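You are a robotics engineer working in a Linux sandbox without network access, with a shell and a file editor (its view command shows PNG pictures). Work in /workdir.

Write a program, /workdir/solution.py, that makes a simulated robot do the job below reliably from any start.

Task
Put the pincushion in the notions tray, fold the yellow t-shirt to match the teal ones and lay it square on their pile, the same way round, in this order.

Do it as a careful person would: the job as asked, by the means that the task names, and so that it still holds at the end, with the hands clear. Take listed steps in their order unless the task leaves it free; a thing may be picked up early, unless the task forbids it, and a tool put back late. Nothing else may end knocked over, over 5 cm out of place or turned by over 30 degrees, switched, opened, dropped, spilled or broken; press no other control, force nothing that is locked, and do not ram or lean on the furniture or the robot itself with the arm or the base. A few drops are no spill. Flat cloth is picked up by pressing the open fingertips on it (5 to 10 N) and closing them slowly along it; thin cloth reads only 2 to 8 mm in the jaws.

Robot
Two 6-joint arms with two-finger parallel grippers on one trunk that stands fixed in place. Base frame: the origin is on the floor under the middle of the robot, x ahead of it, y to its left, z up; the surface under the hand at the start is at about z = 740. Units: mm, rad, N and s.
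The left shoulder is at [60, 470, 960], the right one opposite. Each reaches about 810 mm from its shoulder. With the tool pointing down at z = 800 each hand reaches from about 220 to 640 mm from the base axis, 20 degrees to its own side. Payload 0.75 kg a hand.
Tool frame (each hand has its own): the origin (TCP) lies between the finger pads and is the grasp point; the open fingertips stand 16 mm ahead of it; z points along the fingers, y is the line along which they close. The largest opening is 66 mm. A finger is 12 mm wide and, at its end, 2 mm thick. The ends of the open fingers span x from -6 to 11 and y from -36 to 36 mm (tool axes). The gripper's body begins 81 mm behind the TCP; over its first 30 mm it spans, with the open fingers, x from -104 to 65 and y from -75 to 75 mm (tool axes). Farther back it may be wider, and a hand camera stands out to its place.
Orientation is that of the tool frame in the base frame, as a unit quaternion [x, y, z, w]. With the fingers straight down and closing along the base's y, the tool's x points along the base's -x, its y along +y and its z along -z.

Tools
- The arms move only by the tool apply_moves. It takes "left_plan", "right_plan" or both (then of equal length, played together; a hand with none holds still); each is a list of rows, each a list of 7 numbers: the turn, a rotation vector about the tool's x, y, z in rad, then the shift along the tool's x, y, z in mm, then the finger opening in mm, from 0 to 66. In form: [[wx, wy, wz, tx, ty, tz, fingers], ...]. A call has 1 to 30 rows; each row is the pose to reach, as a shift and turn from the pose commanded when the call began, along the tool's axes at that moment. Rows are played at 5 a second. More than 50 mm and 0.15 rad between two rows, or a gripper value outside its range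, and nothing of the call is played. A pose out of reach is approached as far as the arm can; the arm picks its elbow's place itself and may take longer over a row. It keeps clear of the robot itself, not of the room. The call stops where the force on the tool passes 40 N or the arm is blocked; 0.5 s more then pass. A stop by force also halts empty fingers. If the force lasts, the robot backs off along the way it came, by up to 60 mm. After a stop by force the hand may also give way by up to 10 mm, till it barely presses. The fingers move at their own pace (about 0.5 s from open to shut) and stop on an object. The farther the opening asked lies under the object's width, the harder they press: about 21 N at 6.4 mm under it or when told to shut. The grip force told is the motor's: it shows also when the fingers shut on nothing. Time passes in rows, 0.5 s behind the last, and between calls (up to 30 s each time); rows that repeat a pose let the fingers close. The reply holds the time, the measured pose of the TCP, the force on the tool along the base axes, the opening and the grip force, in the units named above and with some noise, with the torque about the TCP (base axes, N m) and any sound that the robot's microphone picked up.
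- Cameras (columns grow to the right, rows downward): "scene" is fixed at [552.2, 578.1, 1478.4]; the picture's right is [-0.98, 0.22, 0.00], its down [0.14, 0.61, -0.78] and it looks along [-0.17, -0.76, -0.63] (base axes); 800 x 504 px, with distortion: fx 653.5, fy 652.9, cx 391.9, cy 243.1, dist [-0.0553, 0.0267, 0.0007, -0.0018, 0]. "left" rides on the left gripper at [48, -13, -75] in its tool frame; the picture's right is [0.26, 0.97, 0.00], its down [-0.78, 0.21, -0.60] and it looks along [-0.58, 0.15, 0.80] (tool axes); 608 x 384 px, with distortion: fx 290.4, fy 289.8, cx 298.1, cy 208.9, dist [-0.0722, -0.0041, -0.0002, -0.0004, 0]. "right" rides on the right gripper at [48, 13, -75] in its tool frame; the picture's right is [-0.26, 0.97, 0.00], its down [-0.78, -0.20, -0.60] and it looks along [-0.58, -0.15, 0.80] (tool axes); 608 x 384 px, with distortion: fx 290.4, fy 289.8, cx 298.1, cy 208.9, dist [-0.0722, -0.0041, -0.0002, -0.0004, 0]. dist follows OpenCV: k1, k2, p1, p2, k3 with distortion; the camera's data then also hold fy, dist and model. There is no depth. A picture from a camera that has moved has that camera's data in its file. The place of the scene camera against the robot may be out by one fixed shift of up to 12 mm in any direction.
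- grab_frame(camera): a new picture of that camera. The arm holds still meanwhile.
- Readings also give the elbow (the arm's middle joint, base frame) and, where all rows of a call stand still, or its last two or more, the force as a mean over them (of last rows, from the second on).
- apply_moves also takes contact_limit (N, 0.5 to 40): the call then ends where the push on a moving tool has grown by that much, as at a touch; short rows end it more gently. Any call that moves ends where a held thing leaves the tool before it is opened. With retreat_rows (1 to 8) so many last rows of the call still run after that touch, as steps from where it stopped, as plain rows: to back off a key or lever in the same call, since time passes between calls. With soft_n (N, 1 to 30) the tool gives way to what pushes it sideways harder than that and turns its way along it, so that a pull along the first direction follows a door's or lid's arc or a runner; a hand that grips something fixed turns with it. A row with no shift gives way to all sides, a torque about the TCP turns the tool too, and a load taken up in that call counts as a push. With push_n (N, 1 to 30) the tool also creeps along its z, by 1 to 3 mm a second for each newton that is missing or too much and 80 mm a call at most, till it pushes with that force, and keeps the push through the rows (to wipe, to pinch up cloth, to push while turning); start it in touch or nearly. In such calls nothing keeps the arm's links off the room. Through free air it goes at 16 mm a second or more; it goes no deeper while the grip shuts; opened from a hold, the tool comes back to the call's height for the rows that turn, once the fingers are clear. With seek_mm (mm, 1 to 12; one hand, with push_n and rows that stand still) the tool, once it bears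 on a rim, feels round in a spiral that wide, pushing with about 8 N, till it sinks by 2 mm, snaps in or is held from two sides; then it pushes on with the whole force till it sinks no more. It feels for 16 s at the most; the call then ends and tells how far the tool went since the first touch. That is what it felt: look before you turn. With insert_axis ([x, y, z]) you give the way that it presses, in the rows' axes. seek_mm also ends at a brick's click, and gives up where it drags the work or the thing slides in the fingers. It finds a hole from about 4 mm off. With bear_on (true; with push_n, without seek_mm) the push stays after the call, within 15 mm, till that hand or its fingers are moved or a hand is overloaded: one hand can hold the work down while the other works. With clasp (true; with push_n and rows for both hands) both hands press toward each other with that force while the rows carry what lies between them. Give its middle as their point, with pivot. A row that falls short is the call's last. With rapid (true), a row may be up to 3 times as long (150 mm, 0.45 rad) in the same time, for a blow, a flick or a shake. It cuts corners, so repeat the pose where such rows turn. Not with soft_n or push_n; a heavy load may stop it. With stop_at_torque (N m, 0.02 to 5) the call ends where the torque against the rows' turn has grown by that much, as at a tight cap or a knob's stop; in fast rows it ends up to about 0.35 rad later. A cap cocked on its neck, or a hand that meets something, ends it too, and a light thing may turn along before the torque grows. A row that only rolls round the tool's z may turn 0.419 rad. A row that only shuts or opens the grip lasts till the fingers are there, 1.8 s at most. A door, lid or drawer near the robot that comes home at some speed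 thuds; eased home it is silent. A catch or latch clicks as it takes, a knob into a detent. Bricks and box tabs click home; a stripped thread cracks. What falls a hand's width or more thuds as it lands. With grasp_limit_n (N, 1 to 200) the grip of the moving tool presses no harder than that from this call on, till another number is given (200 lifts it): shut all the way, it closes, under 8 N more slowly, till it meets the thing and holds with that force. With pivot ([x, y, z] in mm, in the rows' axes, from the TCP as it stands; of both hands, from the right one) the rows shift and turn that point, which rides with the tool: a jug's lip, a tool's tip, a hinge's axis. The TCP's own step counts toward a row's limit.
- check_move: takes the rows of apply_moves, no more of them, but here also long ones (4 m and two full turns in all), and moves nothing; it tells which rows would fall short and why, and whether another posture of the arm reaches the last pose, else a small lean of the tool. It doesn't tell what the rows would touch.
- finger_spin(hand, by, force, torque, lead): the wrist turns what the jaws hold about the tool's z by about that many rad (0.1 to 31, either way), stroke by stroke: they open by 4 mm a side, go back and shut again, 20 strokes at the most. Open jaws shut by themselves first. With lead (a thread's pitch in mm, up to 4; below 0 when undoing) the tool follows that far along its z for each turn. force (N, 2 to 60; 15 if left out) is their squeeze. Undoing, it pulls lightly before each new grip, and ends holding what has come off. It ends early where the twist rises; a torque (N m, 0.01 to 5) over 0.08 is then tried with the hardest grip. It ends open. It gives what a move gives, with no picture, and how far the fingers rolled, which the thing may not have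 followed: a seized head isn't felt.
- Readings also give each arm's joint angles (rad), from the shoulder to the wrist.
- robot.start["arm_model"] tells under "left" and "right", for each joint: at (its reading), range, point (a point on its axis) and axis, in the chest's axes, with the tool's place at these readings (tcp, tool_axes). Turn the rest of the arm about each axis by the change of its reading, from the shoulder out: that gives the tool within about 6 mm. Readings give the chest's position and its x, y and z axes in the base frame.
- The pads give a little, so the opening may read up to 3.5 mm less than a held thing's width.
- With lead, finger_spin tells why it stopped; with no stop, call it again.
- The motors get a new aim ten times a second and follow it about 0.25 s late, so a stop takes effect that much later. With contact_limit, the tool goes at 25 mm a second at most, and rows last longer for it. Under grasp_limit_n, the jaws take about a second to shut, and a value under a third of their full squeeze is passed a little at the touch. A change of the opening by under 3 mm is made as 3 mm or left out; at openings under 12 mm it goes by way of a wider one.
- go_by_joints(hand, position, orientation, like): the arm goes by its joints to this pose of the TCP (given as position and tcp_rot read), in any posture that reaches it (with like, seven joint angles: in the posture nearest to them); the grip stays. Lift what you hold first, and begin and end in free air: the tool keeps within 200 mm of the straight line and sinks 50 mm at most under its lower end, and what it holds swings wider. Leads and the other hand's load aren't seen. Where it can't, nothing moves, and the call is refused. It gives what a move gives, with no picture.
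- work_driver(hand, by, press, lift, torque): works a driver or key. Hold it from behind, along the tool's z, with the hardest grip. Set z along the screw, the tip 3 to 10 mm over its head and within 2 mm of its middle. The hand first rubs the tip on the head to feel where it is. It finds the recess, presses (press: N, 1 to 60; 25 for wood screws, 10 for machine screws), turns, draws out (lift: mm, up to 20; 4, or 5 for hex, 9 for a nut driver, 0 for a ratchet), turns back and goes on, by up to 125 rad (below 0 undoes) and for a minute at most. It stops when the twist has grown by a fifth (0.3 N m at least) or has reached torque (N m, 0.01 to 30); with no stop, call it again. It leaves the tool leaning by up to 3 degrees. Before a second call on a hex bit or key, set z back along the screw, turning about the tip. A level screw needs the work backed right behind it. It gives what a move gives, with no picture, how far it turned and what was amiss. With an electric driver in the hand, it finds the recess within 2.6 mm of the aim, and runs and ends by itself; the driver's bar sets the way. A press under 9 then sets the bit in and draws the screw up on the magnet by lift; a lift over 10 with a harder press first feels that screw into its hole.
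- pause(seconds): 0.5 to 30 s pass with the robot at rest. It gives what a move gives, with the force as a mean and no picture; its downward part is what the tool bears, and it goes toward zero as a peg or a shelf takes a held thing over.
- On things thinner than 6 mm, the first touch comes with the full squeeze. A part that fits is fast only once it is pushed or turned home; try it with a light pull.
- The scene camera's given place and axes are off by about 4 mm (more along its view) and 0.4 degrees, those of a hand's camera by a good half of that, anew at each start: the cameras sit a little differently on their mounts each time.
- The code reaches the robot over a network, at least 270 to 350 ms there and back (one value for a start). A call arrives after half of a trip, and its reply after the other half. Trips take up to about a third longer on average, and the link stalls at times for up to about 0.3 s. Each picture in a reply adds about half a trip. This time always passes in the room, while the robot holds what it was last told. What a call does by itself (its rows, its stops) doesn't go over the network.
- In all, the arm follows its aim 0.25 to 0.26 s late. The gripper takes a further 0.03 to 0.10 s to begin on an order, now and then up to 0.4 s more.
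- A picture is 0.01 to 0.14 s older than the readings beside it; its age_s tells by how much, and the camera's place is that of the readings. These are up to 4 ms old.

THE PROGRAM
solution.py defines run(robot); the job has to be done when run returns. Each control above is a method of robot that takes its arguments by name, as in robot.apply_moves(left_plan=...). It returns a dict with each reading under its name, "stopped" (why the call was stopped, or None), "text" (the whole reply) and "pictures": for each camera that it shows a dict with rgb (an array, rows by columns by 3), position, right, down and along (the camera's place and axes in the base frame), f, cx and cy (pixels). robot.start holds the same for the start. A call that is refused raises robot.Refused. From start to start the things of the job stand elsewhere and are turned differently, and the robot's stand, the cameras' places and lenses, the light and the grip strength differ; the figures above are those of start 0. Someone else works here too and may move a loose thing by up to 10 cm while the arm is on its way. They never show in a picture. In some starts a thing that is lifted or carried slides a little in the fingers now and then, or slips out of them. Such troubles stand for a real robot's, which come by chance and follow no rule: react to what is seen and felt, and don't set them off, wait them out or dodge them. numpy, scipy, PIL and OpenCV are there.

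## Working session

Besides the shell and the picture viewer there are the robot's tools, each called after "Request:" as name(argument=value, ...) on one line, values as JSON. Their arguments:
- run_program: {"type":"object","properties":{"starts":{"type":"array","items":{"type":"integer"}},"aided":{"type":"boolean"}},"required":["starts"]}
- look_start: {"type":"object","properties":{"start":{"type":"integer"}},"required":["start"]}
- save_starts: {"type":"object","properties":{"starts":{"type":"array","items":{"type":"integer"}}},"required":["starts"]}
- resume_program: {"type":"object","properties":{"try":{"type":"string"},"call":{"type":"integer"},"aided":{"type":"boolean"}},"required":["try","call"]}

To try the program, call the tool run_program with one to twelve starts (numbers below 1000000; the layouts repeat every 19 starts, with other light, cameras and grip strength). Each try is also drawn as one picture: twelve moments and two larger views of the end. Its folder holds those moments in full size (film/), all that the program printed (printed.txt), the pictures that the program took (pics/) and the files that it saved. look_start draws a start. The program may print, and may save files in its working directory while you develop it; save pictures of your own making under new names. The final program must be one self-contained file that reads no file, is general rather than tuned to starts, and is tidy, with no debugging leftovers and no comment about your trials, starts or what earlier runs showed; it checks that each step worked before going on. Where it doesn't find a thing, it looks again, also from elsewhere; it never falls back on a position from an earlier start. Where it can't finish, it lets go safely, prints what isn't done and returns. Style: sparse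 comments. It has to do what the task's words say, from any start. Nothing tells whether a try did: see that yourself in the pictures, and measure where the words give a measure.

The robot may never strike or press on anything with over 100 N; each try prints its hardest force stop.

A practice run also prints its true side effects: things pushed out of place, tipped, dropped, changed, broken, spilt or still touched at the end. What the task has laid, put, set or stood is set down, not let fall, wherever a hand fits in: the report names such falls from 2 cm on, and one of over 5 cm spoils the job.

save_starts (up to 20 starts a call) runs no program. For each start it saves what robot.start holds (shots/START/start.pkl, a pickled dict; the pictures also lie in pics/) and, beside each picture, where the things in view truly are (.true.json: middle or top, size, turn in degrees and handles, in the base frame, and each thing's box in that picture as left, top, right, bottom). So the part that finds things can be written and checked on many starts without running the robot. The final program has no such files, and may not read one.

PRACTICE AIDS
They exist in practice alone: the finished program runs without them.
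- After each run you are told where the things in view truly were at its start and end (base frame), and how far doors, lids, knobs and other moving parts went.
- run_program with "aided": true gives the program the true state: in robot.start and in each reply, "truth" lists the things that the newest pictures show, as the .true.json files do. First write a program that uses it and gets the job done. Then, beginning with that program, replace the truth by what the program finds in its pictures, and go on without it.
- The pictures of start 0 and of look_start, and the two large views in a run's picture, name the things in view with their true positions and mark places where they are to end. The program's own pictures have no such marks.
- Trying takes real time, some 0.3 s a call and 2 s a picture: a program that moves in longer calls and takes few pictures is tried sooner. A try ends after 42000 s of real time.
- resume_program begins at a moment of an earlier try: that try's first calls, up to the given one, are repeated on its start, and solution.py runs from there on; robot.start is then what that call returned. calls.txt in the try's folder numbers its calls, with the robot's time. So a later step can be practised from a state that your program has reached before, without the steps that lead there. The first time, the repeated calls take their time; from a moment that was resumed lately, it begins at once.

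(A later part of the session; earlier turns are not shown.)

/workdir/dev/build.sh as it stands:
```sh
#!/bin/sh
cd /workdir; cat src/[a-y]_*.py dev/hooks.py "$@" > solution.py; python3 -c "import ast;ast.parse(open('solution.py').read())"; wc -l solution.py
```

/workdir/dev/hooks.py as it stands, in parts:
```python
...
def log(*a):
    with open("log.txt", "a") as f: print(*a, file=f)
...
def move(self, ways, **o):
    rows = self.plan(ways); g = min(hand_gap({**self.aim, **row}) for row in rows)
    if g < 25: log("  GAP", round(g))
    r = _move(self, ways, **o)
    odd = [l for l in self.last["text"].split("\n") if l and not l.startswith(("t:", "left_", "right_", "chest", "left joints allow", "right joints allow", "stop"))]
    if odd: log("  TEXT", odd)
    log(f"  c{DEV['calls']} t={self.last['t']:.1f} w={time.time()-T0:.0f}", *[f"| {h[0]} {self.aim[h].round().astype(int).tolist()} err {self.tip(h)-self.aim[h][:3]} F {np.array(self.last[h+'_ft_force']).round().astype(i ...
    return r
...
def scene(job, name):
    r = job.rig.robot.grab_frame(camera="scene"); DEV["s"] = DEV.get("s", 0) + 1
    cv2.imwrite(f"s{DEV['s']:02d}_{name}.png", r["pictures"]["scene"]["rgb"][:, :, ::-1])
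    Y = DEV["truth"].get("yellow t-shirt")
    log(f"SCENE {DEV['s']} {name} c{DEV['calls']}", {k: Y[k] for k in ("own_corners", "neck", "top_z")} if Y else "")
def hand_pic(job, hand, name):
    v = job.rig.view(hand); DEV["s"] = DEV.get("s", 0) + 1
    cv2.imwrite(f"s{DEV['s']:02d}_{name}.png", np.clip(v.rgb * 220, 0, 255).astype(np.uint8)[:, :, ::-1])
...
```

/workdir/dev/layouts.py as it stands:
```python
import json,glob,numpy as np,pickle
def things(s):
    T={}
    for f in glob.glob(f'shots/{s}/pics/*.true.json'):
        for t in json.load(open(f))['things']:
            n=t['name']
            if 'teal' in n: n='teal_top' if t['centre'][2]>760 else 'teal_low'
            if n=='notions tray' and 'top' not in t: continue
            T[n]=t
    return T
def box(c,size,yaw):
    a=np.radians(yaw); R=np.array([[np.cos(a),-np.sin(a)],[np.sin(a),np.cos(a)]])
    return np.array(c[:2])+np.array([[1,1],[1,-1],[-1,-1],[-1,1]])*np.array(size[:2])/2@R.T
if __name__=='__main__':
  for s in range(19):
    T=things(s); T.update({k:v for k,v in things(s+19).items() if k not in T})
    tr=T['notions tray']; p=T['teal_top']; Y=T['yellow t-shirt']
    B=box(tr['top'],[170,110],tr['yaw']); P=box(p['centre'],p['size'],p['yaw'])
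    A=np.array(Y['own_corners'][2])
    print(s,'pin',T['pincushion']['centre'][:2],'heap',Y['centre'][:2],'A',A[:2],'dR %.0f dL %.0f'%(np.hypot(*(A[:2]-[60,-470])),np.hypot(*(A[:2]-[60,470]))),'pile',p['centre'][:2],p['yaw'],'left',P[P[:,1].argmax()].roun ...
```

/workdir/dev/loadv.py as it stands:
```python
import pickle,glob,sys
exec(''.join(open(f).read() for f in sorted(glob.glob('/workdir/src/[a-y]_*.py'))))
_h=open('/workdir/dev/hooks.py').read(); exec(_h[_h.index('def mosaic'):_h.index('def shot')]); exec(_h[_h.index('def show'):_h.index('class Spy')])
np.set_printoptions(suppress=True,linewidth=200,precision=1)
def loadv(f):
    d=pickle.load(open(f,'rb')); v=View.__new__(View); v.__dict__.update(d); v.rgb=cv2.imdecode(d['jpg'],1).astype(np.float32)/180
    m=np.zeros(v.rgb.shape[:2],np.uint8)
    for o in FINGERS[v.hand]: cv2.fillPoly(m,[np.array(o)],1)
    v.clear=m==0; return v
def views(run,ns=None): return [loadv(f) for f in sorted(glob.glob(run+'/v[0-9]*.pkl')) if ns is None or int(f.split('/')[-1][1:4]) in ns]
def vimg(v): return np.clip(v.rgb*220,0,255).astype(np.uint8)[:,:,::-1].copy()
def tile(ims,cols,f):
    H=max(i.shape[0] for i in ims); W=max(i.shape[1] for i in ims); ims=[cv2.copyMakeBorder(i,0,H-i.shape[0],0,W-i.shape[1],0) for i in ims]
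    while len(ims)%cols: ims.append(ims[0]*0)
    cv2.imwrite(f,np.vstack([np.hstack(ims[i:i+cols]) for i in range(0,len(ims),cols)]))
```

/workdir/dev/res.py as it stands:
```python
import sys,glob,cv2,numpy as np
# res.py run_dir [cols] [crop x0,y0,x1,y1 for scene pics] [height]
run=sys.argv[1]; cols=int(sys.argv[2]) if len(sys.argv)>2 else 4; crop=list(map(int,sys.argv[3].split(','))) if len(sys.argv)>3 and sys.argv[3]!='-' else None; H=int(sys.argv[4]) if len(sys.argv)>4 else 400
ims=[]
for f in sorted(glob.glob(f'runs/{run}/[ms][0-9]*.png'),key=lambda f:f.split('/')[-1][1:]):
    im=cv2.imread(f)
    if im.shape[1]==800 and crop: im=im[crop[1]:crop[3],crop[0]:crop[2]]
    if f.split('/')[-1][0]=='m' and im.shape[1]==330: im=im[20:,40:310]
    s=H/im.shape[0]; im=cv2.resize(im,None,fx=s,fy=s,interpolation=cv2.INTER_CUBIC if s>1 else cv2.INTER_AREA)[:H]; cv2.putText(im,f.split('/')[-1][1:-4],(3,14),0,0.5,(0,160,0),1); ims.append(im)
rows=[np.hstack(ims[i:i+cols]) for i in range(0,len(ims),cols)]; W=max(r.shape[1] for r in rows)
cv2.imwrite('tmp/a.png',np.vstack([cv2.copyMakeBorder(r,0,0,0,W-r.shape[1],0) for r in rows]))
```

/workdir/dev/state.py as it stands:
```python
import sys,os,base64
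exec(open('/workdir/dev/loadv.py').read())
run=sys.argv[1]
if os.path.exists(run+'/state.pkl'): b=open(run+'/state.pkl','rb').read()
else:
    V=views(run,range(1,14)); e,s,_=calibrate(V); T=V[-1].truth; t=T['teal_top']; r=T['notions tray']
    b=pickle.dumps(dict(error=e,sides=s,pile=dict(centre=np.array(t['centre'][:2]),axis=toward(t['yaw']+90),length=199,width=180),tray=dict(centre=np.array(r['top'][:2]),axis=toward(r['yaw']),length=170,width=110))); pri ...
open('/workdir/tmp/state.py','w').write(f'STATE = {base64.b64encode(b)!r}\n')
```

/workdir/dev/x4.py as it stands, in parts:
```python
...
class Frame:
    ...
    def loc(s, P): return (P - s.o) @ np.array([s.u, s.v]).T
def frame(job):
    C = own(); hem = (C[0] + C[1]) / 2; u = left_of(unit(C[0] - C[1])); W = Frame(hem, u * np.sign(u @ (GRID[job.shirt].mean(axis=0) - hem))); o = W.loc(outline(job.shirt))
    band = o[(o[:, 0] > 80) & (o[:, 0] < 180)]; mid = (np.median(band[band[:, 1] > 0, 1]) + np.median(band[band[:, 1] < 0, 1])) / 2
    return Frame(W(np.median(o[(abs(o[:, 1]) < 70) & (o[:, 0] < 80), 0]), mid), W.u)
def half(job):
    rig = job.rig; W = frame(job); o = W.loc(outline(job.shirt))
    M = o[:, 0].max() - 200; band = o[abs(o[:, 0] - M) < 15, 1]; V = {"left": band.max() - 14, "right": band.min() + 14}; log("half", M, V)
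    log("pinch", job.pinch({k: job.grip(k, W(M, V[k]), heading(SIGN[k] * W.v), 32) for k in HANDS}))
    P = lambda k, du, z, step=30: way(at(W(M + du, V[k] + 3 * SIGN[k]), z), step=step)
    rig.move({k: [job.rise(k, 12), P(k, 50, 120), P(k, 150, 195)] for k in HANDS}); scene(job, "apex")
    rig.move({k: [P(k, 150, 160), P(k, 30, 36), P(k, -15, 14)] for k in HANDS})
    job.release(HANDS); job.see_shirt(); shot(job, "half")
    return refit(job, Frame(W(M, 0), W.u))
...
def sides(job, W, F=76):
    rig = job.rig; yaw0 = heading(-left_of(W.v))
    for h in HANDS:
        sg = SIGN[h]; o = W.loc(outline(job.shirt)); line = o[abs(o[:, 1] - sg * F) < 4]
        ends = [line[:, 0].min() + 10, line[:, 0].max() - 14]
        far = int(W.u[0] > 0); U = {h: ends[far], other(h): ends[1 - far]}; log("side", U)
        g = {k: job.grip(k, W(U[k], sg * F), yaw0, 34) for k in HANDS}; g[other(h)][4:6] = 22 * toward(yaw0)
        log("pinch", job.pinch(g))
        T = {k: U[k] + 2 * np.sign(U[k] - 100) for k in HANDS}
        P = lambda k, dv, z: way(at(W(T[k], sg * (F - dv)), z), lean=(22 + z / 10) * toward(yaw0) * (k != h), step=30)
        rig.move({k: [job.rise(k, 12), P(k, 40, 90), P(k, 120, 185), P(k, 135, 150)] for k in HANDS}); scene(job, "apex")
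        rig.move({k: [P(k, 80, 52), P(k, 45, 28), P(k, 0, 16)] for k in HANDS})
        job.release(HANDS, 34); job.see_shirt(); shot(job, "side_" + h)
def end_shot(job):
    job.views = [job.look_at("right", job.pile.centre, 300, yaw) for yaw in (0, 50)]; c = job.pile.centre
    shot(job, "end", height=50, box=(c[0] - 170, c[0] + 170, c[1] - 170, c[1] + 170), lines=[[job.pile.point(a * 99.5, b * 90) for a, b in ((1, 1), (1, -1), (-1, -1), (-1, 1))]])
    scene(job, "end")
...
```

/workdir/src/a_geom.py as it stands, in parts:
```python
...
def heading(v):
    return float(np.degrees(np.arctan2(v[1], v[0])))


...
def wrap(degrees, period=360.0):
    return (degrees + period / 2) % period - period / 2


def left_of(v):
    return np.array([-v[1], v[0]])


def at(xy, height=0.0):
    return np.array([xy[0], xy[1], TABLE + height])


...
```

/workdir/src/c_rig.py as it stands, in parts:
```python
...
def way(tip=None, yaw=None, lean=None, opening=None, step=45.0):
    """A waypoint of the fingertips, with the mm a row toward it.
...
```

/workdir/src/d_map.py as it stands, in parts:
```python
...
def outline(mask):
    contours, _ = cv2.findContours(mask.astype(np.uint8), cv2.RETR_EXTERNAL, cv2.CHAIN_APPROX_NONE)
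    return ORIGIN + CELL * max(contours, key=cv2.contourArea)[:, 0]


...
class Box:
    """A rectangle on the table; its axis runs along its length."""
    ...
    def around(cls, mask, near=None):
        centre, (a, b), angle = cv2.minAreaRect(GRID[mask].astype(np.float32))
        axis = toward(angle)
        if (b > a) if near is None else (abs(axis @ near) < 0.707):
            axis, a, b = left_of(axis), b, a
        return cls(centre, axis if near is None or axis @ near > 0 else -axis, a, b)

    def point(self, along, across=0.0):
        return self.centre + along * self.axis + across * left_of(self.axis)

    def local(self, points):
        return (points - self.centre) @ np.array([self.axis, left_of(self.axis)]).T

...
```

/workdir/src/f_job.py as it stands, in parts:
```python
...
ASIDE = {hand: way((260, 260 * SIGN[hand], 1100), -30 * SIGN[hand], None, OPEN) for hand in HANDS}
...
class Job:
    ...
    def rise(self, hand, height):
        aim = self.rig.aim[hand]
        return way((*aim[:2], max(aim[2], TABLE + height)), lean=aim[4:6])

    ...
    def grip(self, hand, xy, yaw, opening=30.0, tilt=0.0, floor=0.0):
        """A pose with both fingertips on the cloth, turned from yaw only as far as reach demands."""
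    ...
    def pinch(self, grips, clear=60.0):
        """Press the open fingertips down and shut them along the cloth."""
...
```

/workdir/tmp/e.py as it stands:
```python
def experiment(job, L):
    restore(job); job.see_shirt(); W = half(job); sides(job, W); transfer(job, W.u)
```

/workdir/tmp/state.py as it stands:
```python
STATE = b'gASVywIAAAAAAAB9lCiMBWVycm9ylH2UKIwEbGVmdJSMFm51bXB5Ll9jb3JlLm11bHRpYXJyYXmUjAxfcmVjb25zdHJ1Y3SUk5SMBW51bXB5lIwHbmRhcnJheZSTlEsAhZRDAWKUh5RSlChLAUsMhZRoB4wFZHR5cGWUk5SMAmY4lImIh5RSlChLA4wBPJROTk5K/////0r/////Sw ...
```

View /workdir/tmp/a.png

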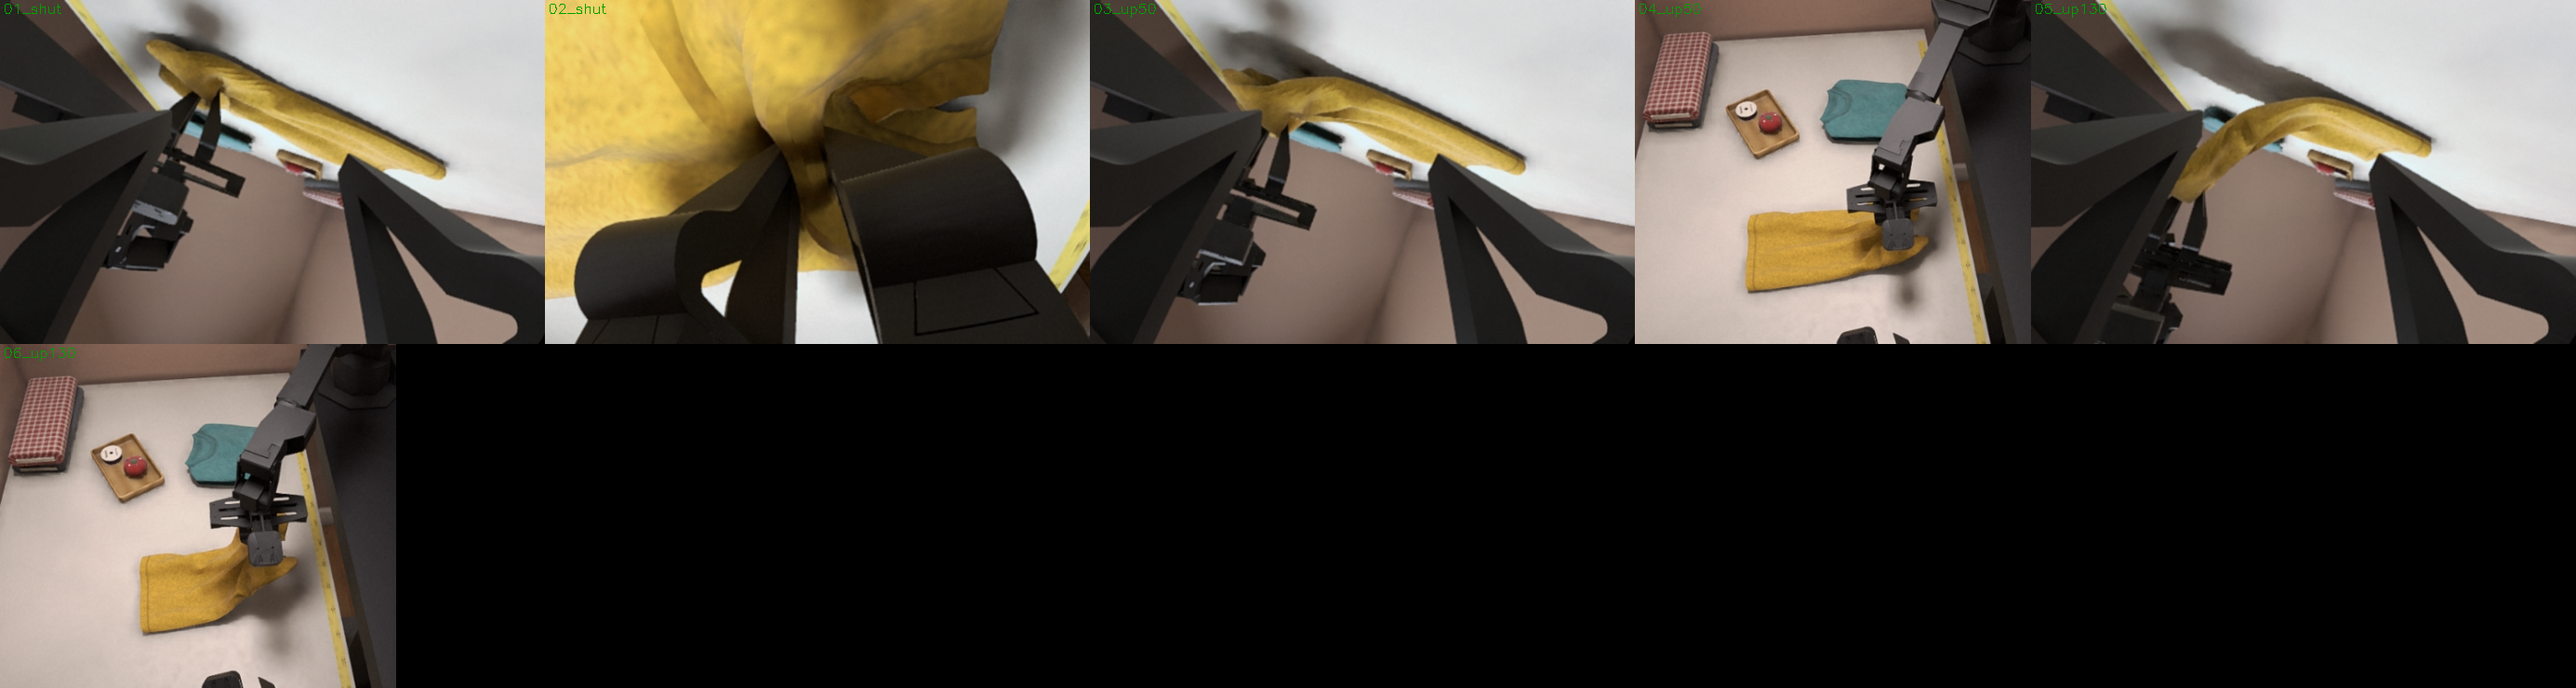

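```bash
cd /workdir && cat > tmp/lay.py <<'E'
import sys; sys.path.insert(0,'dev')
from layouts import *
import cv2
ims=[]
for s in range(19):
    T=things(s); T.update({k:v for k,v in things(s+19).items() if k not in T})
    im=np.full((210,330,3),255,np.uint8); px=lambda p:(int((400-p[1])*.3),int((850-p[0])*.3))
    tr=T['notions tray']; p=T['teal_top']; Y=T['yellow t-shirt']
    cv2.fillPoly(im,[np.array([px(q) for q in box(tr['top'],[170,110],tr['yaw'])])],(90,150,200))
    cv2.fillPoly(im,[np.array([px(q) for q in box(p['centre'],p['size'],p['yaw'])])],(130,130,0))
    cv2.circle(im,px(Y['centre']),20,(0,220,240),-1); cv2.circle(im,px(T['pincushion']['centre']),8,(0,0,200),-1)
    cv2.circle(im,px((60,470)),int(700*.3),(0,0,0),1); cv2.circle(im,px((60,-470)),int(700*.3),(0,0,0),1); cv2.line(im,px((150,0)),px((850,0)),(180,180,180))
    cv2.putText(im,f"{s} yaw{p['yaw']+90:.0f}",(3,14),0,.5,(0,0,0)); cv2.rectangle(im,(0,0),(329,209),(0,0,0)); ims.append(im)
    if s==0: print(p, Y)
ims.append(ims[0]*0)
cv2.imwrite('tmp/a.png',np.vstack([np.hstack(ims[i:i+5]) for i in range(0,20,5)]))
E
python3 tmp/lay.py; which gcc cc g++ clang tcc; python3 -c "import numba" ; python3 -c "import mujoco"
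```

```text
{'name': 'folded teal t-shirt', 'centre': [393.0, -470.0, 770.0], 'size': [180.0, 199.0, 20.0], 'yaw': -97.0, 'tilt': 0, 'foot_top_z': [760.0, 781.0], 'box': [-76, -16, 2, 144]} {'name': 'yellow t-shirt', 'centre': [506.0, -80.0, 770.0], 'corners': [[597.0, -67.0, 762.0], [463.0, 16.0, 745.0], [400.0, -113.0, 744.0], [520.0, -156.0, 803.0]], 'top_z': 839.0, 'own_corners': [[451.0, -97.0, 741.0], [463.0, -34.0, 741.0], [487.0, 16.0, 741.0], [551.0, -97.0, 741.0]], 'lies_open': 0.22, 'neck': [494.0, -28.0, 773.0], 'box': [158, 115, 262, 249]}which: no gcc in (/usr/local/sbin:/usr/local/bin:/usr/sbin:/usr/bin:/sbin:/bin)
which: no cc in (/usr/local/sbin:/usr/local/bin:/usr/sbin:/usr/bin:/sbin:/bin)
which: no g++ in (/usr/local/sbin:/usr/local/bin:/usr/sbin:/usr/bin:/sbin:/bin)
which: no clang in (/usr/local/sbin:/usr/local/bin:/usr/sbin:/usr/bin:/sbin:/bin)
which: no tcc in (/usr/local/sbin:/usr/local/bin:/usr/sbin:/usr/bin:/sbin:/bin)
Traceback (most recent call last):
  File "<string>", line 1, in <module>
    import numba
ModuleNotFoundError: No module named 'numba'
```

View /workdir/tmp/a.png

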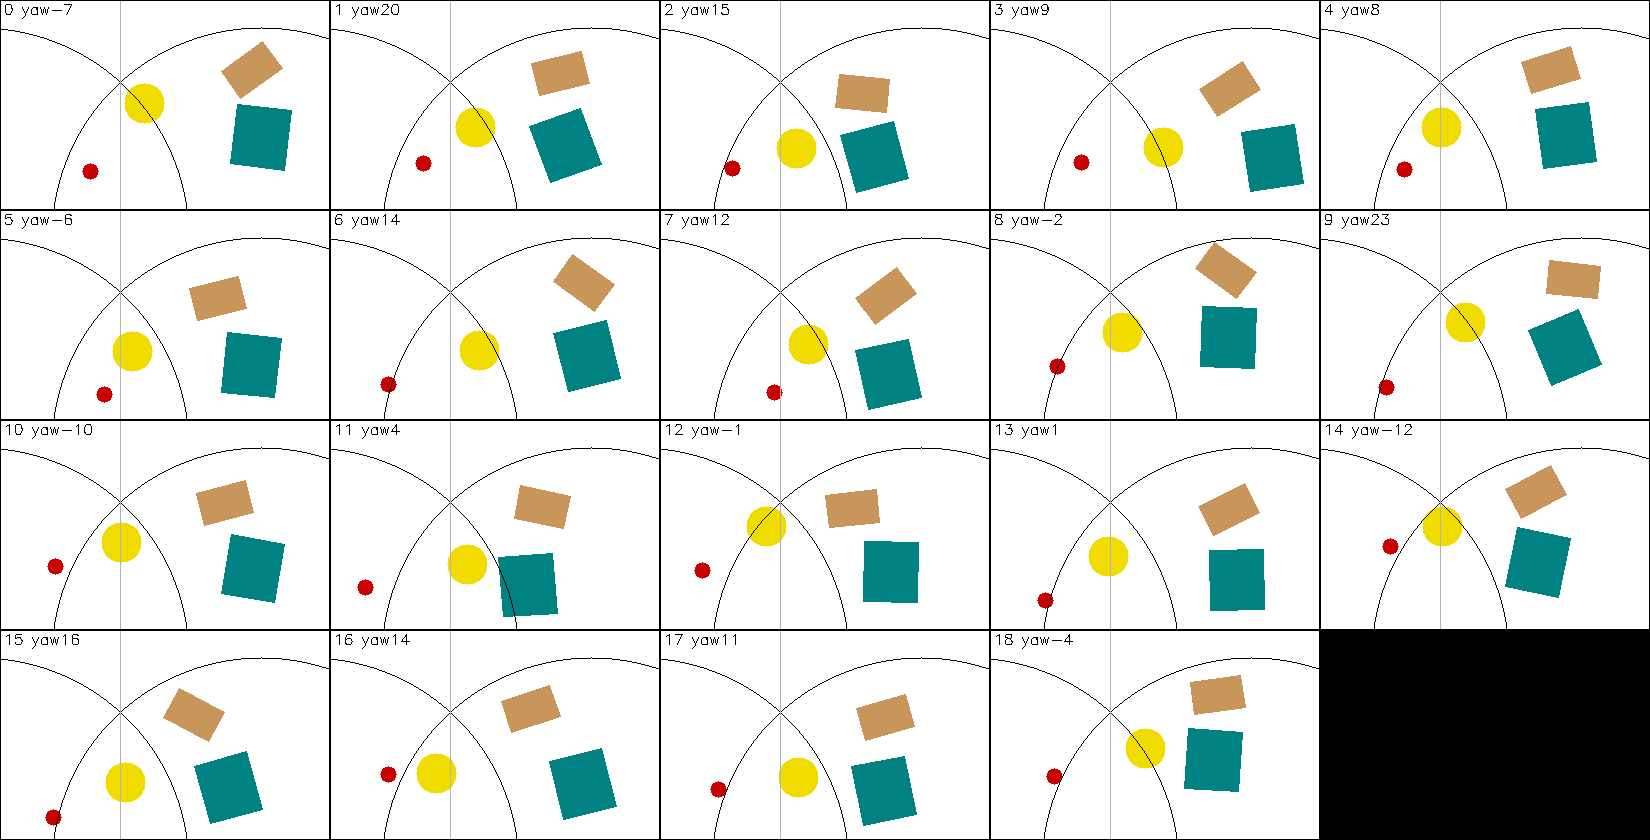

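```bash
cd /workdir && cat > dev/x5.py <<'E'
def zlay(job, back=85):
    rig = job.rig; W = frame(job); o = W.loc(outline(job.shirt)); L = o[:, 0].max(); band = o[abs(o[:, 0] - L + back) < 20, 1]; mid = (band.max() + band.min()) / 2
    log("strip", L, band.min(), band.max()); rig.move({"left": [ASIDE["left"]]})
    a = L - back; yaw = heading(W.u) % 180 - 90; yaw += 180 * (yaw < 0)
    log("pinch", job.pinch({"right": job.grip("right", W(a, mid), yaw, 66)}))
    hang = a - 33; d = job.pile.axis; yaw1 = wrap(rig.aim["right"][3] + heading(d) - heading(W.u)); P = lambda s, z, step=25: way(at(job.pile.point(s), 40 + z), step=step)
    rig.move({"right": [job.rise("right", 15), way(at(W(a - 70, mid), 150), step=30), way(at(W(a - 170, mid), hang + 70), step=30)]}); scene(job, "up")
    hem = hang - 110 - 95
    rig.move({"right": [way(at(job.pile.point(hem + 15), hang + 75), yaw1, step=30), way(), way(), way()]}); scene(job, "over")
    rig.move({"right": [P(hem + 15, hang + 5), P(hem - 50, hang - 40)]}); scene(job, "touch")
    rig.move({"right": [P(-95, 115)]}); scene(job, "hemlaid")
    rig.move({"right": [P(-60, 95), P(-25, 55), P(-10, 22, 12)]}); scene(job, "down")
    rig.move({"right": [P(-16, 2, 5)] + [way(at(job.pile.point(-16 + o / 2), 42 + .3 * k), opening=o) for k, o in enumerate((14, 26, 38, 52, 66, 66))] + [P(17, 70, 15)]})
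    end_shot(job)
E
echo 'def experiment(job, L):
    restore(job); job.see_shirt(); shot(job, "strip"); zlay(job)' > tmp/e.py; dev/build.sh tmp/state.py dev/x4.py dev/x5.py tmp/e.py
```

```text
959 solution.py
```

Request:
resume_program(try="009_start14", call=127, aided=true)

```text
start 14: the program ran to its end; ended at 320 s after 25 calls; force stops 0; side effects: none; picture: runs/012_start14/film.png
truly, at the start (base frame, mm): pincushion middle [427.0, 165.0, 756.0], turned -106.0 degrees; notions tray top [609.0, -320.0, 745.0], turned -62.0 degrees; yellow t-shirt middle [494.0, -9.0, 770.0], its own corners (two of the hem, then the upper outer ends) [[439.0, -27.0, 741.0], [449.0, 36.0, 741.0], [471.0, 86.0, 741.0], [539.0, -24.0, 741.0]], the middle of its top edge [479.0, 42.0, 772.0], 22% lying open; folded teal t-shirt middle [375.0, -326.0, 770.0], turned -102.0 degrees; folded teal t-shirt middle [366.0, -332.0, 750.0], turned -104.0 degrees
truly, at the end (base frame, mm): pincushion middle [589.0, -311.0, 761.0], turned 177.0 degrees; notions tray top [609.0, -320.0, 745.0], turned -62.0 degrees; yellow t-shirt middle [362.0, -324.0, 802.0], its own corners (two of the hem, then the upper outer ends) [[437.0, -371.0, 782.0], [493.0, -316.0, 792.0], [366.0, -364.0, 833.0], [368.0, -305.0, 800.0]], the middle of its top edge [373.0, -321.0, 797.0], 21% lying open; folded teal t-shirt middle [375.0, -326.0, 770.0], turned -102.0 degrees; folded teal t-shirt middle [366.0, -332.0, 750.0], turned -104.0 degrees; notions tray middle [609.0, -320.0, 751.0], turned -62.0 degrees; binding reel middle [645.0, -357.0, 753.0], turned -77.0 degrees
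wall 628 t 318.7
```

```bash
cd /workdir && python3 dev/res.py 012_start14 5 150,0,520,380 380 && cut -c1-200 runs/012_start14/log.txt | grep -v "^  c" | head -40
```

```text
SHOT 1 strip c5 v2 {'own_corners': [[643.0, 28.0, 741.0], [637.0, -52.0, 752.0], [342.0, 36.0, 746.0], [361.0, -26.0, 748.0]], 'neck': [279.0, -7.0, 742.0], 'lies_open': 0.51, 'top_z': 767.0, 'corners
strip 386.1654327543047 -104.19486289197008 54.958146966227545
pinch True
SCENE 2 up c10 {'own_corners': [[509.0, 49.0, 804.0], [468.0, 9.0, 803.0], [500.0, 13.0, 1099.0], [517.0, -31.0, 1066.0]], 'neck': [491.0, -15.0, 1047.0], 'top_z': 1108.0}
SCENE 3 over c13 {'own_corners': [[437.0, -364.0, 791.0], [486.0, -348.0, 798.0], [447.0, -386.0, 1090.0], [452.0, -327.0, 1072.0]], 'neck': [475.0, -341.0, 1055.0], 'top_z': 1107.0}
SCENE 4 touch c15 {'own_corners': [[434.0, -365.0, 782.0], [492.0, -340.0, 779.0], [384.0, -371.0, 1016.0], [389.0, -312.0, 998.0]], 'neck': [412.0, -326.0, 981.0], 'top_z': 1033.0}
SCENE 5 hemlaid c17 {'own_corners': [[436.0, -366.0, 783.0], [491.0, -327.0, 810.0], [280.0, -348.0, 904.0], [284.0, -290.0, 885.0]], 'neck': [310.0, -305.0, 871.0], 'top_z': 920.0}
SCENE 6 down c19 {'own_corners': [[436.0, -367.0, 783.0], [487.0, -322.0, 812.0], [363.0, -364.0, 818.0], [366.0, -306.0, 795.0]], 'neck': [366.0, -320.0, 787.0], 'top_z': 843.0}
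SHOT 7 end c24 v4 {'own_corners': [[437.0, -371.0, 782.0], [493.0, -316.0, 792.0], [366.0, -364.0, 833.0], [368.0, -305.0, 800.0]], 'neck': [373.0, -321.0, 797.0], 'lies_open': 0.21, 'top_z': 847.0, '
SCENE 8 end c25 {'own_corners': [[437.0, -371.0, 782.0], [493.0, -316.0, 792.0], [366.0, -364.0, 833.0], [368.0, -305.0, 800.0]], 'neck': [373.0, -321.0, 797.0], 'top_z': 847.0}
```

View /workdir/tmp/a.png

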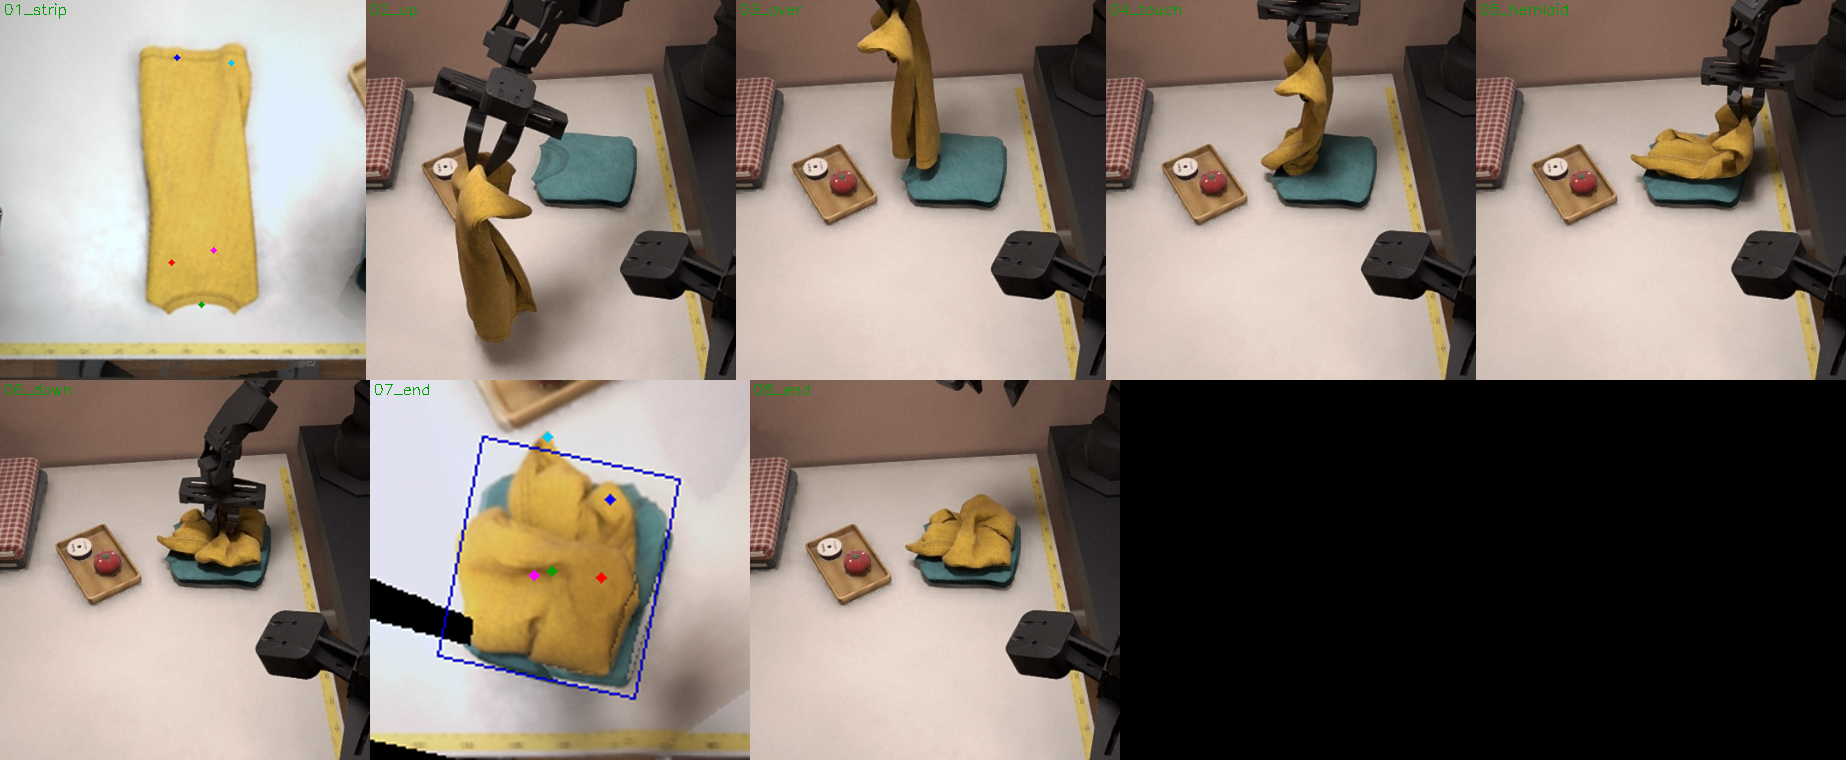

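```bash
cd /workdir && ls runs/006_start14/*.png runs/006_start1/*.png | xargs -n1 basename | tr '\n' ' '; python3 - <<'E'
import cv2,glob,numpy as np
rows=[]
for r in ('006_start14','006_start1','006_start8'):
    fs=[f for f in sorted(glob.glob(f'/workdir/runs/{r}/m*.png')) if any(k in f for k in ('flat','side','packet','end'))][-5:]
    ims=[cv2.resize(cv2.imread(f),(363,330)) for f in fs]
    while len(ims)<5: ims.append(ims[0]*0)
    rows.append(np.hstack(ims))
cv2.imwrite('/workdir/tmp/a.png',np.vstack(rows))
E
```

```text
film.png m01_heap.png m03_line.png m05_line.png m07_hem.png m09_flat.png m10_side_left.png m11_side_right.png m13_packet.png m17_end.png s02_hang1.png s04_hang2.png s06_hang2.png s08_hang2.png s12_half.png s14_packet_up.png s15_packet_over.png s16_packet_down.png film.png m01_heap.png m03_line.png m05_line.png m07_hem.png m09_flat.png m10_side_left.png m11_side_right.png m13_packet.png m17_end.png s02_hang1.png s04_hang2.png s06_hang2.png s08_hang2.png s12_half.png s14_packet_up.png s15_packet_over.png s16_packet_down.png 
```

View /workdir/tmp/a.png

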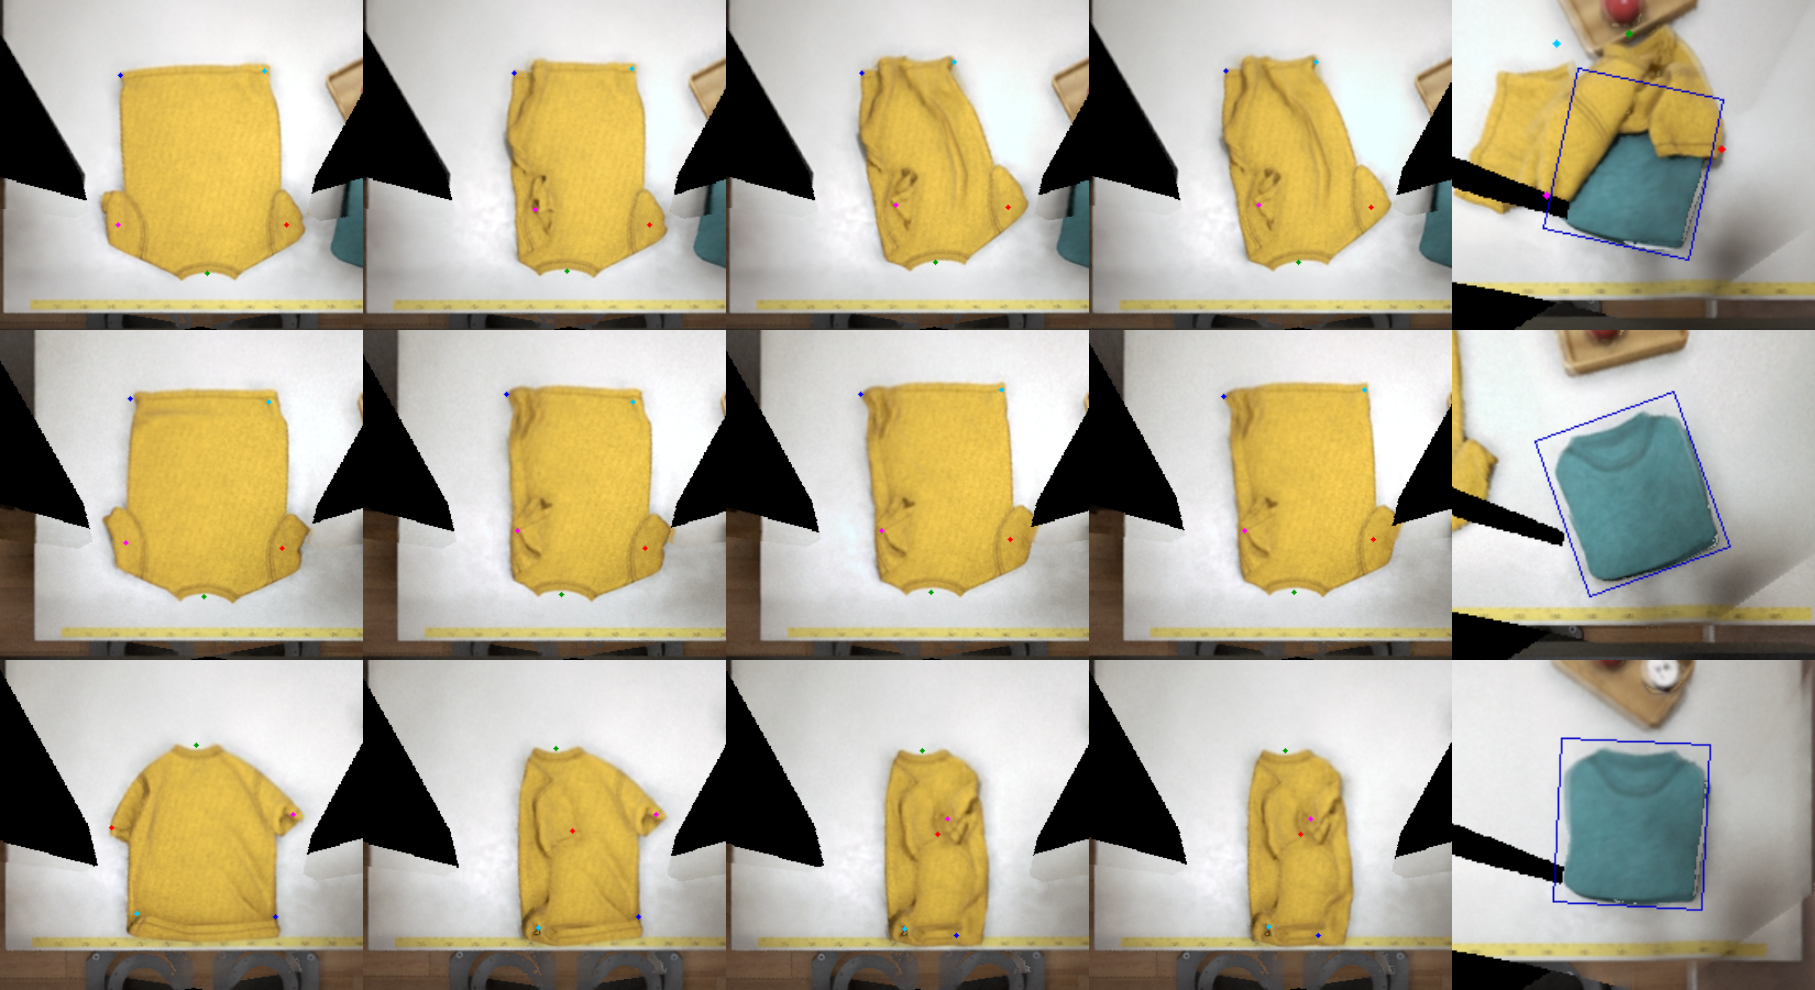

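```bash
cd /workdir && python3 - <<'E'
s=open('dev/x4.py').read()
s=s.replace("M = o[:, 0].max() - 200;","M = o[:, 0].max() - 190;").replace("P(k, 150, 160), P(k, 30, 36), P(k, -15, 14)","P(k, 160, 170), P(k, 35, 40), P(k, -5, 14)")
s=s.replace("P(k, 50, 120), P(k, 150, 195)","P(k, 50, 125), P(k, 160, 205)")
s=s.replace("ends = [line[:, 0].min() + 10, line[:, 0].max() - 14]","ends = [line[:, 0].min() + 14, line[:, 0].max() - 22]")
open('dev/x4.py','w').write(s)
E
cat > dev/x6.py <<'E'
def drag(job, u, gap=60, high=68):
    rig = job.rig; B = Box.around(job.shirt, near=job.pile.axis); log("packet", vars(B)); rig.move({"left": [job.rise("left", 70), way((300, 60, 1050), -60, (-5, -15))]})
    o = B.local(outline(job.shirt)); edge = np.median(o[(abs(o[:, 0]) < 30) & (o[:, 1] < 0), 1]); inner = gap - 6
    grip = B.point(0, edge + inner - gap / 2); yaw = heading(B.axis)
    log("pinch", job.pinch({"right": job.grip("right", grip, yaw, gap)})); scene(job, "shut")
    yaw1 = heading(job.pile.axis); P = lambda v, z, step=20, o=None: way(at(job.pile.point(0, v), z), yaw1, opening=o, step=step); stop = -B.width / 2 + inner
    rig.move({"right": [job.rise("right", 15), way(at(grip - 40 * left_of(B.axis), high), step=15), P(100, high)]}); scene(job, "edge"); hand_pic(job, "left", "edge")
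    rig.move({"right": [P(stop, high)]}); scene(job, "on"); hand_pic(job, "left", "on")
    rig.move({"right": [P(stop - 6, 47, 6)] + [P(stop - 6 - o / 2, 47 + k, o=o) for k, o in enumerate((14, 26, 38, 52, 66, 66))] + [P(stop - 39, 110, 15)]})
    end_shot(job)
E
echo 'def experiment(job, L):
    restore(job); job.see_shirt(); W = half(job); sides(job, W); drag(job, W.u)' > tmp/e.py; dev/build.sh tmp/state.py dev/x4.py dev/x6.py tmp/e.py
```

```text
955 solution.py
```

Request:
resume_program(try="006_start14", call=104, aided=true)

```text
start 14: the program ran to its end; ended at 318 s after 48 calls; force stops 0; side effects: none; picture: runs/013_start14/film.png
truly, at the start (base frame, mm): pincushion middle [427.0, 165.0, 756.0], turned -106.0 degrees; notions tray top [609.0, -320.0, 745.0], turned -62.0 degrees; yellow t-shirt middle [494.0, -9.0, 770.0], its own corners (two of the hem, then the upper outer ends) [[439.0, -27.0, 741.0], [449.0, 36.0, 741.0], [471.0, 86.0, 741.0], [539.0, -24.0, 741.0]], the middle of its top edge [479.0, 42.0, 772.0], 22% lying open; folded teal t-shirt middle [375.0, -326.0, 770.0], turned -102.0 degrees; folded teal t-shirt middle [366.0, -332.0, 750.0], turned -104.0 degrees
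truly, at the end (base frame, mm): pincushion middle [589.0, -311.0, 761.0], turned 177.0 degrees; notions tray top [609.0, -320.0, 745.0], turned -62.0 degrees; yellow t-shirt middle [382.0, -289.0, 779.0], its own corners (two of the hem, then the upper outer ends) [[317.0, -200.0, 742.0], [300.0, -347.0, 782.0], [345.0, -370.0, 793.0], [392.0, -156.0, 746.0]], the middle of its top edge [278.0, -301.0, 779.0], 38% lying open; folded teal t-shirt middle [365.0, -359.0, 770.0], turned -105.0 degrees; folded teal t-shirt middle [366.0, -332.0, 750.0], turned -104.0 degrees; notions tray middle [609.0, -320.0, 751.0], turned -62.0 degrees
wall 1116 t 316.4
```

```bash
cd /workdir && python3 dev/res.py 013_start14 5 150,20,520,400 340 && cut -c1-200 runs/013_start14/log.txt | grep -v "^  c" | head -40
```

```text
half 194.84225039441958 {'left': np.float64(127.13103693525142), 'right': np.float64(-129.83857762077403)}
pinch True
SCENE 1 apex c9 {'own_corners': [[326.0, 139.0, 769.0], [326.0, -126.0, 760.0], [304.0, -161.0, 829.0], [285.0, 155.0, 843.0]], 'neck': [278.0, -5.0, 773.0], 'top_z': 957.0}
SHOT 2 half c14 v4 {'own_corners': [[318.0, 143.0, 742.0], [321.0, -122.0, 745.0], [362.0, -157.0, 741.0], [370.0, 160.0, 749.0]], 'neck': [288.0, -5.0, 745.0], 'lies_open': 0.49, 'top_z': 767.0, 'cor
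refit [ -0. -17.]
side {'left': np.float64(12.49800379295373), 'right': np.float64(150.52633328249547)}
  GAP 16
  GAP 20
pinch True
  GAP 23
SCENE 3 apex c18 {'own_corners': [[317.0, -50.0, 809.0], [323.0, -95.0, 744.0], [363.0, -151.0, 741.0], [379.0, -7.0, 780.0]], 'neck': [293.0, -64.0, 813.0], 'top_z': 897.0}
  GAP 21
  GAP 20
  GAP 20
SHOT 4 side_left c23 v6 {'own_corners': [[309.0, 12.0, 743.0], [322.0, -94.0, 744.0], [366.0, -150.0, 741.0], [380.0, 4.0, 747.0]], 'neck': [296.0, 7.0, 742.0], 'lies_open': 0.36, 'top_z': 782.0, 'cor
side {'right': np.float64(3.810314467984661), 'left': np.float64(141.82115158167707)}
  GAP 13
  GAP 17
pinch True
  GAP 20
SCENE 5 apex c27 {'own_corners': [[317.0, 9.0, 745.0], [321.0, 59.0, 845.0], [375.0, 30.0, 778.0], [386.0, 3.0, 745.0]], 'neck': [299.0, 77.0, 821.0], 'top_z': 903.0}
  GAP 19
  GAP 17
  GAP 17
SHOT 6 side_right c32 v8 {'own_corners': [[319.0, 2.0, 743.0], [325.0, -32.0, 742.0], [373.0, -47.0, 757.0], [386.0, 3.0, 743.0]], 'neck': [299.0, 5.0, 745.0], 'lies_open': 0.29, 'top_z': 785.0, 'corn
packet {'centre': array([394.1,  -4.6]), 'axis': array([ 1. , -0.1]), 'length': 211.1536102294922, 'width': 177.5093994140625}
pinch True
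SCENE 7 shut c36 {'own_corners': [[322.0, -6.0, 742.0], [322.0, -44.0, 741.0], [369.0, -55.0, 744.0], [387.0, 5.0, 744.0]], 'neck': [296.0, -8.0, 742.0], 'top_z': 785.0}
SCENE 8 edge c38 {'own_corners': [[323.0, -92.0, 742.0], [328.0, -217.0, 789.0], [374.0, -224.0, 803.0], [393.0, -68.0, 745.0]], 'neck': [306.0, -194.0, 760.0], 'top_z': 843.0}
SCENE 10 on c41 {'own_corners': [[317.0, -199.0, 742.0], [303.0, -343.0, 789.0], [347.0, -355.0, 803.0], [392.0, -155.0, 746.0]], 'neck': [280.0, -302.0, 781.0], 'top_z': 843.0}
SHOT 12 end c47 v12 {'own_corners': [[317.0, -200.0, 742.0], [300.0, -347.0, 782.0], [345.0, -370.0, 793.0], [392.0, -156.0, 746.0]], 'neck': [278.0, -301.0, 779.0], 'lies_open': 0.38, 'top_z': 825.0,
SCENE 13 end c48 {'own_corners': [[317.0, -200.0, 742.0], [300.0, -347.0, 782.0], [345.0, -370.0, 793.0], [392.0, -156.0, 746.0]], 'neck': [278.0, -301.0, 779.0], 'top_z': 825.0}
```

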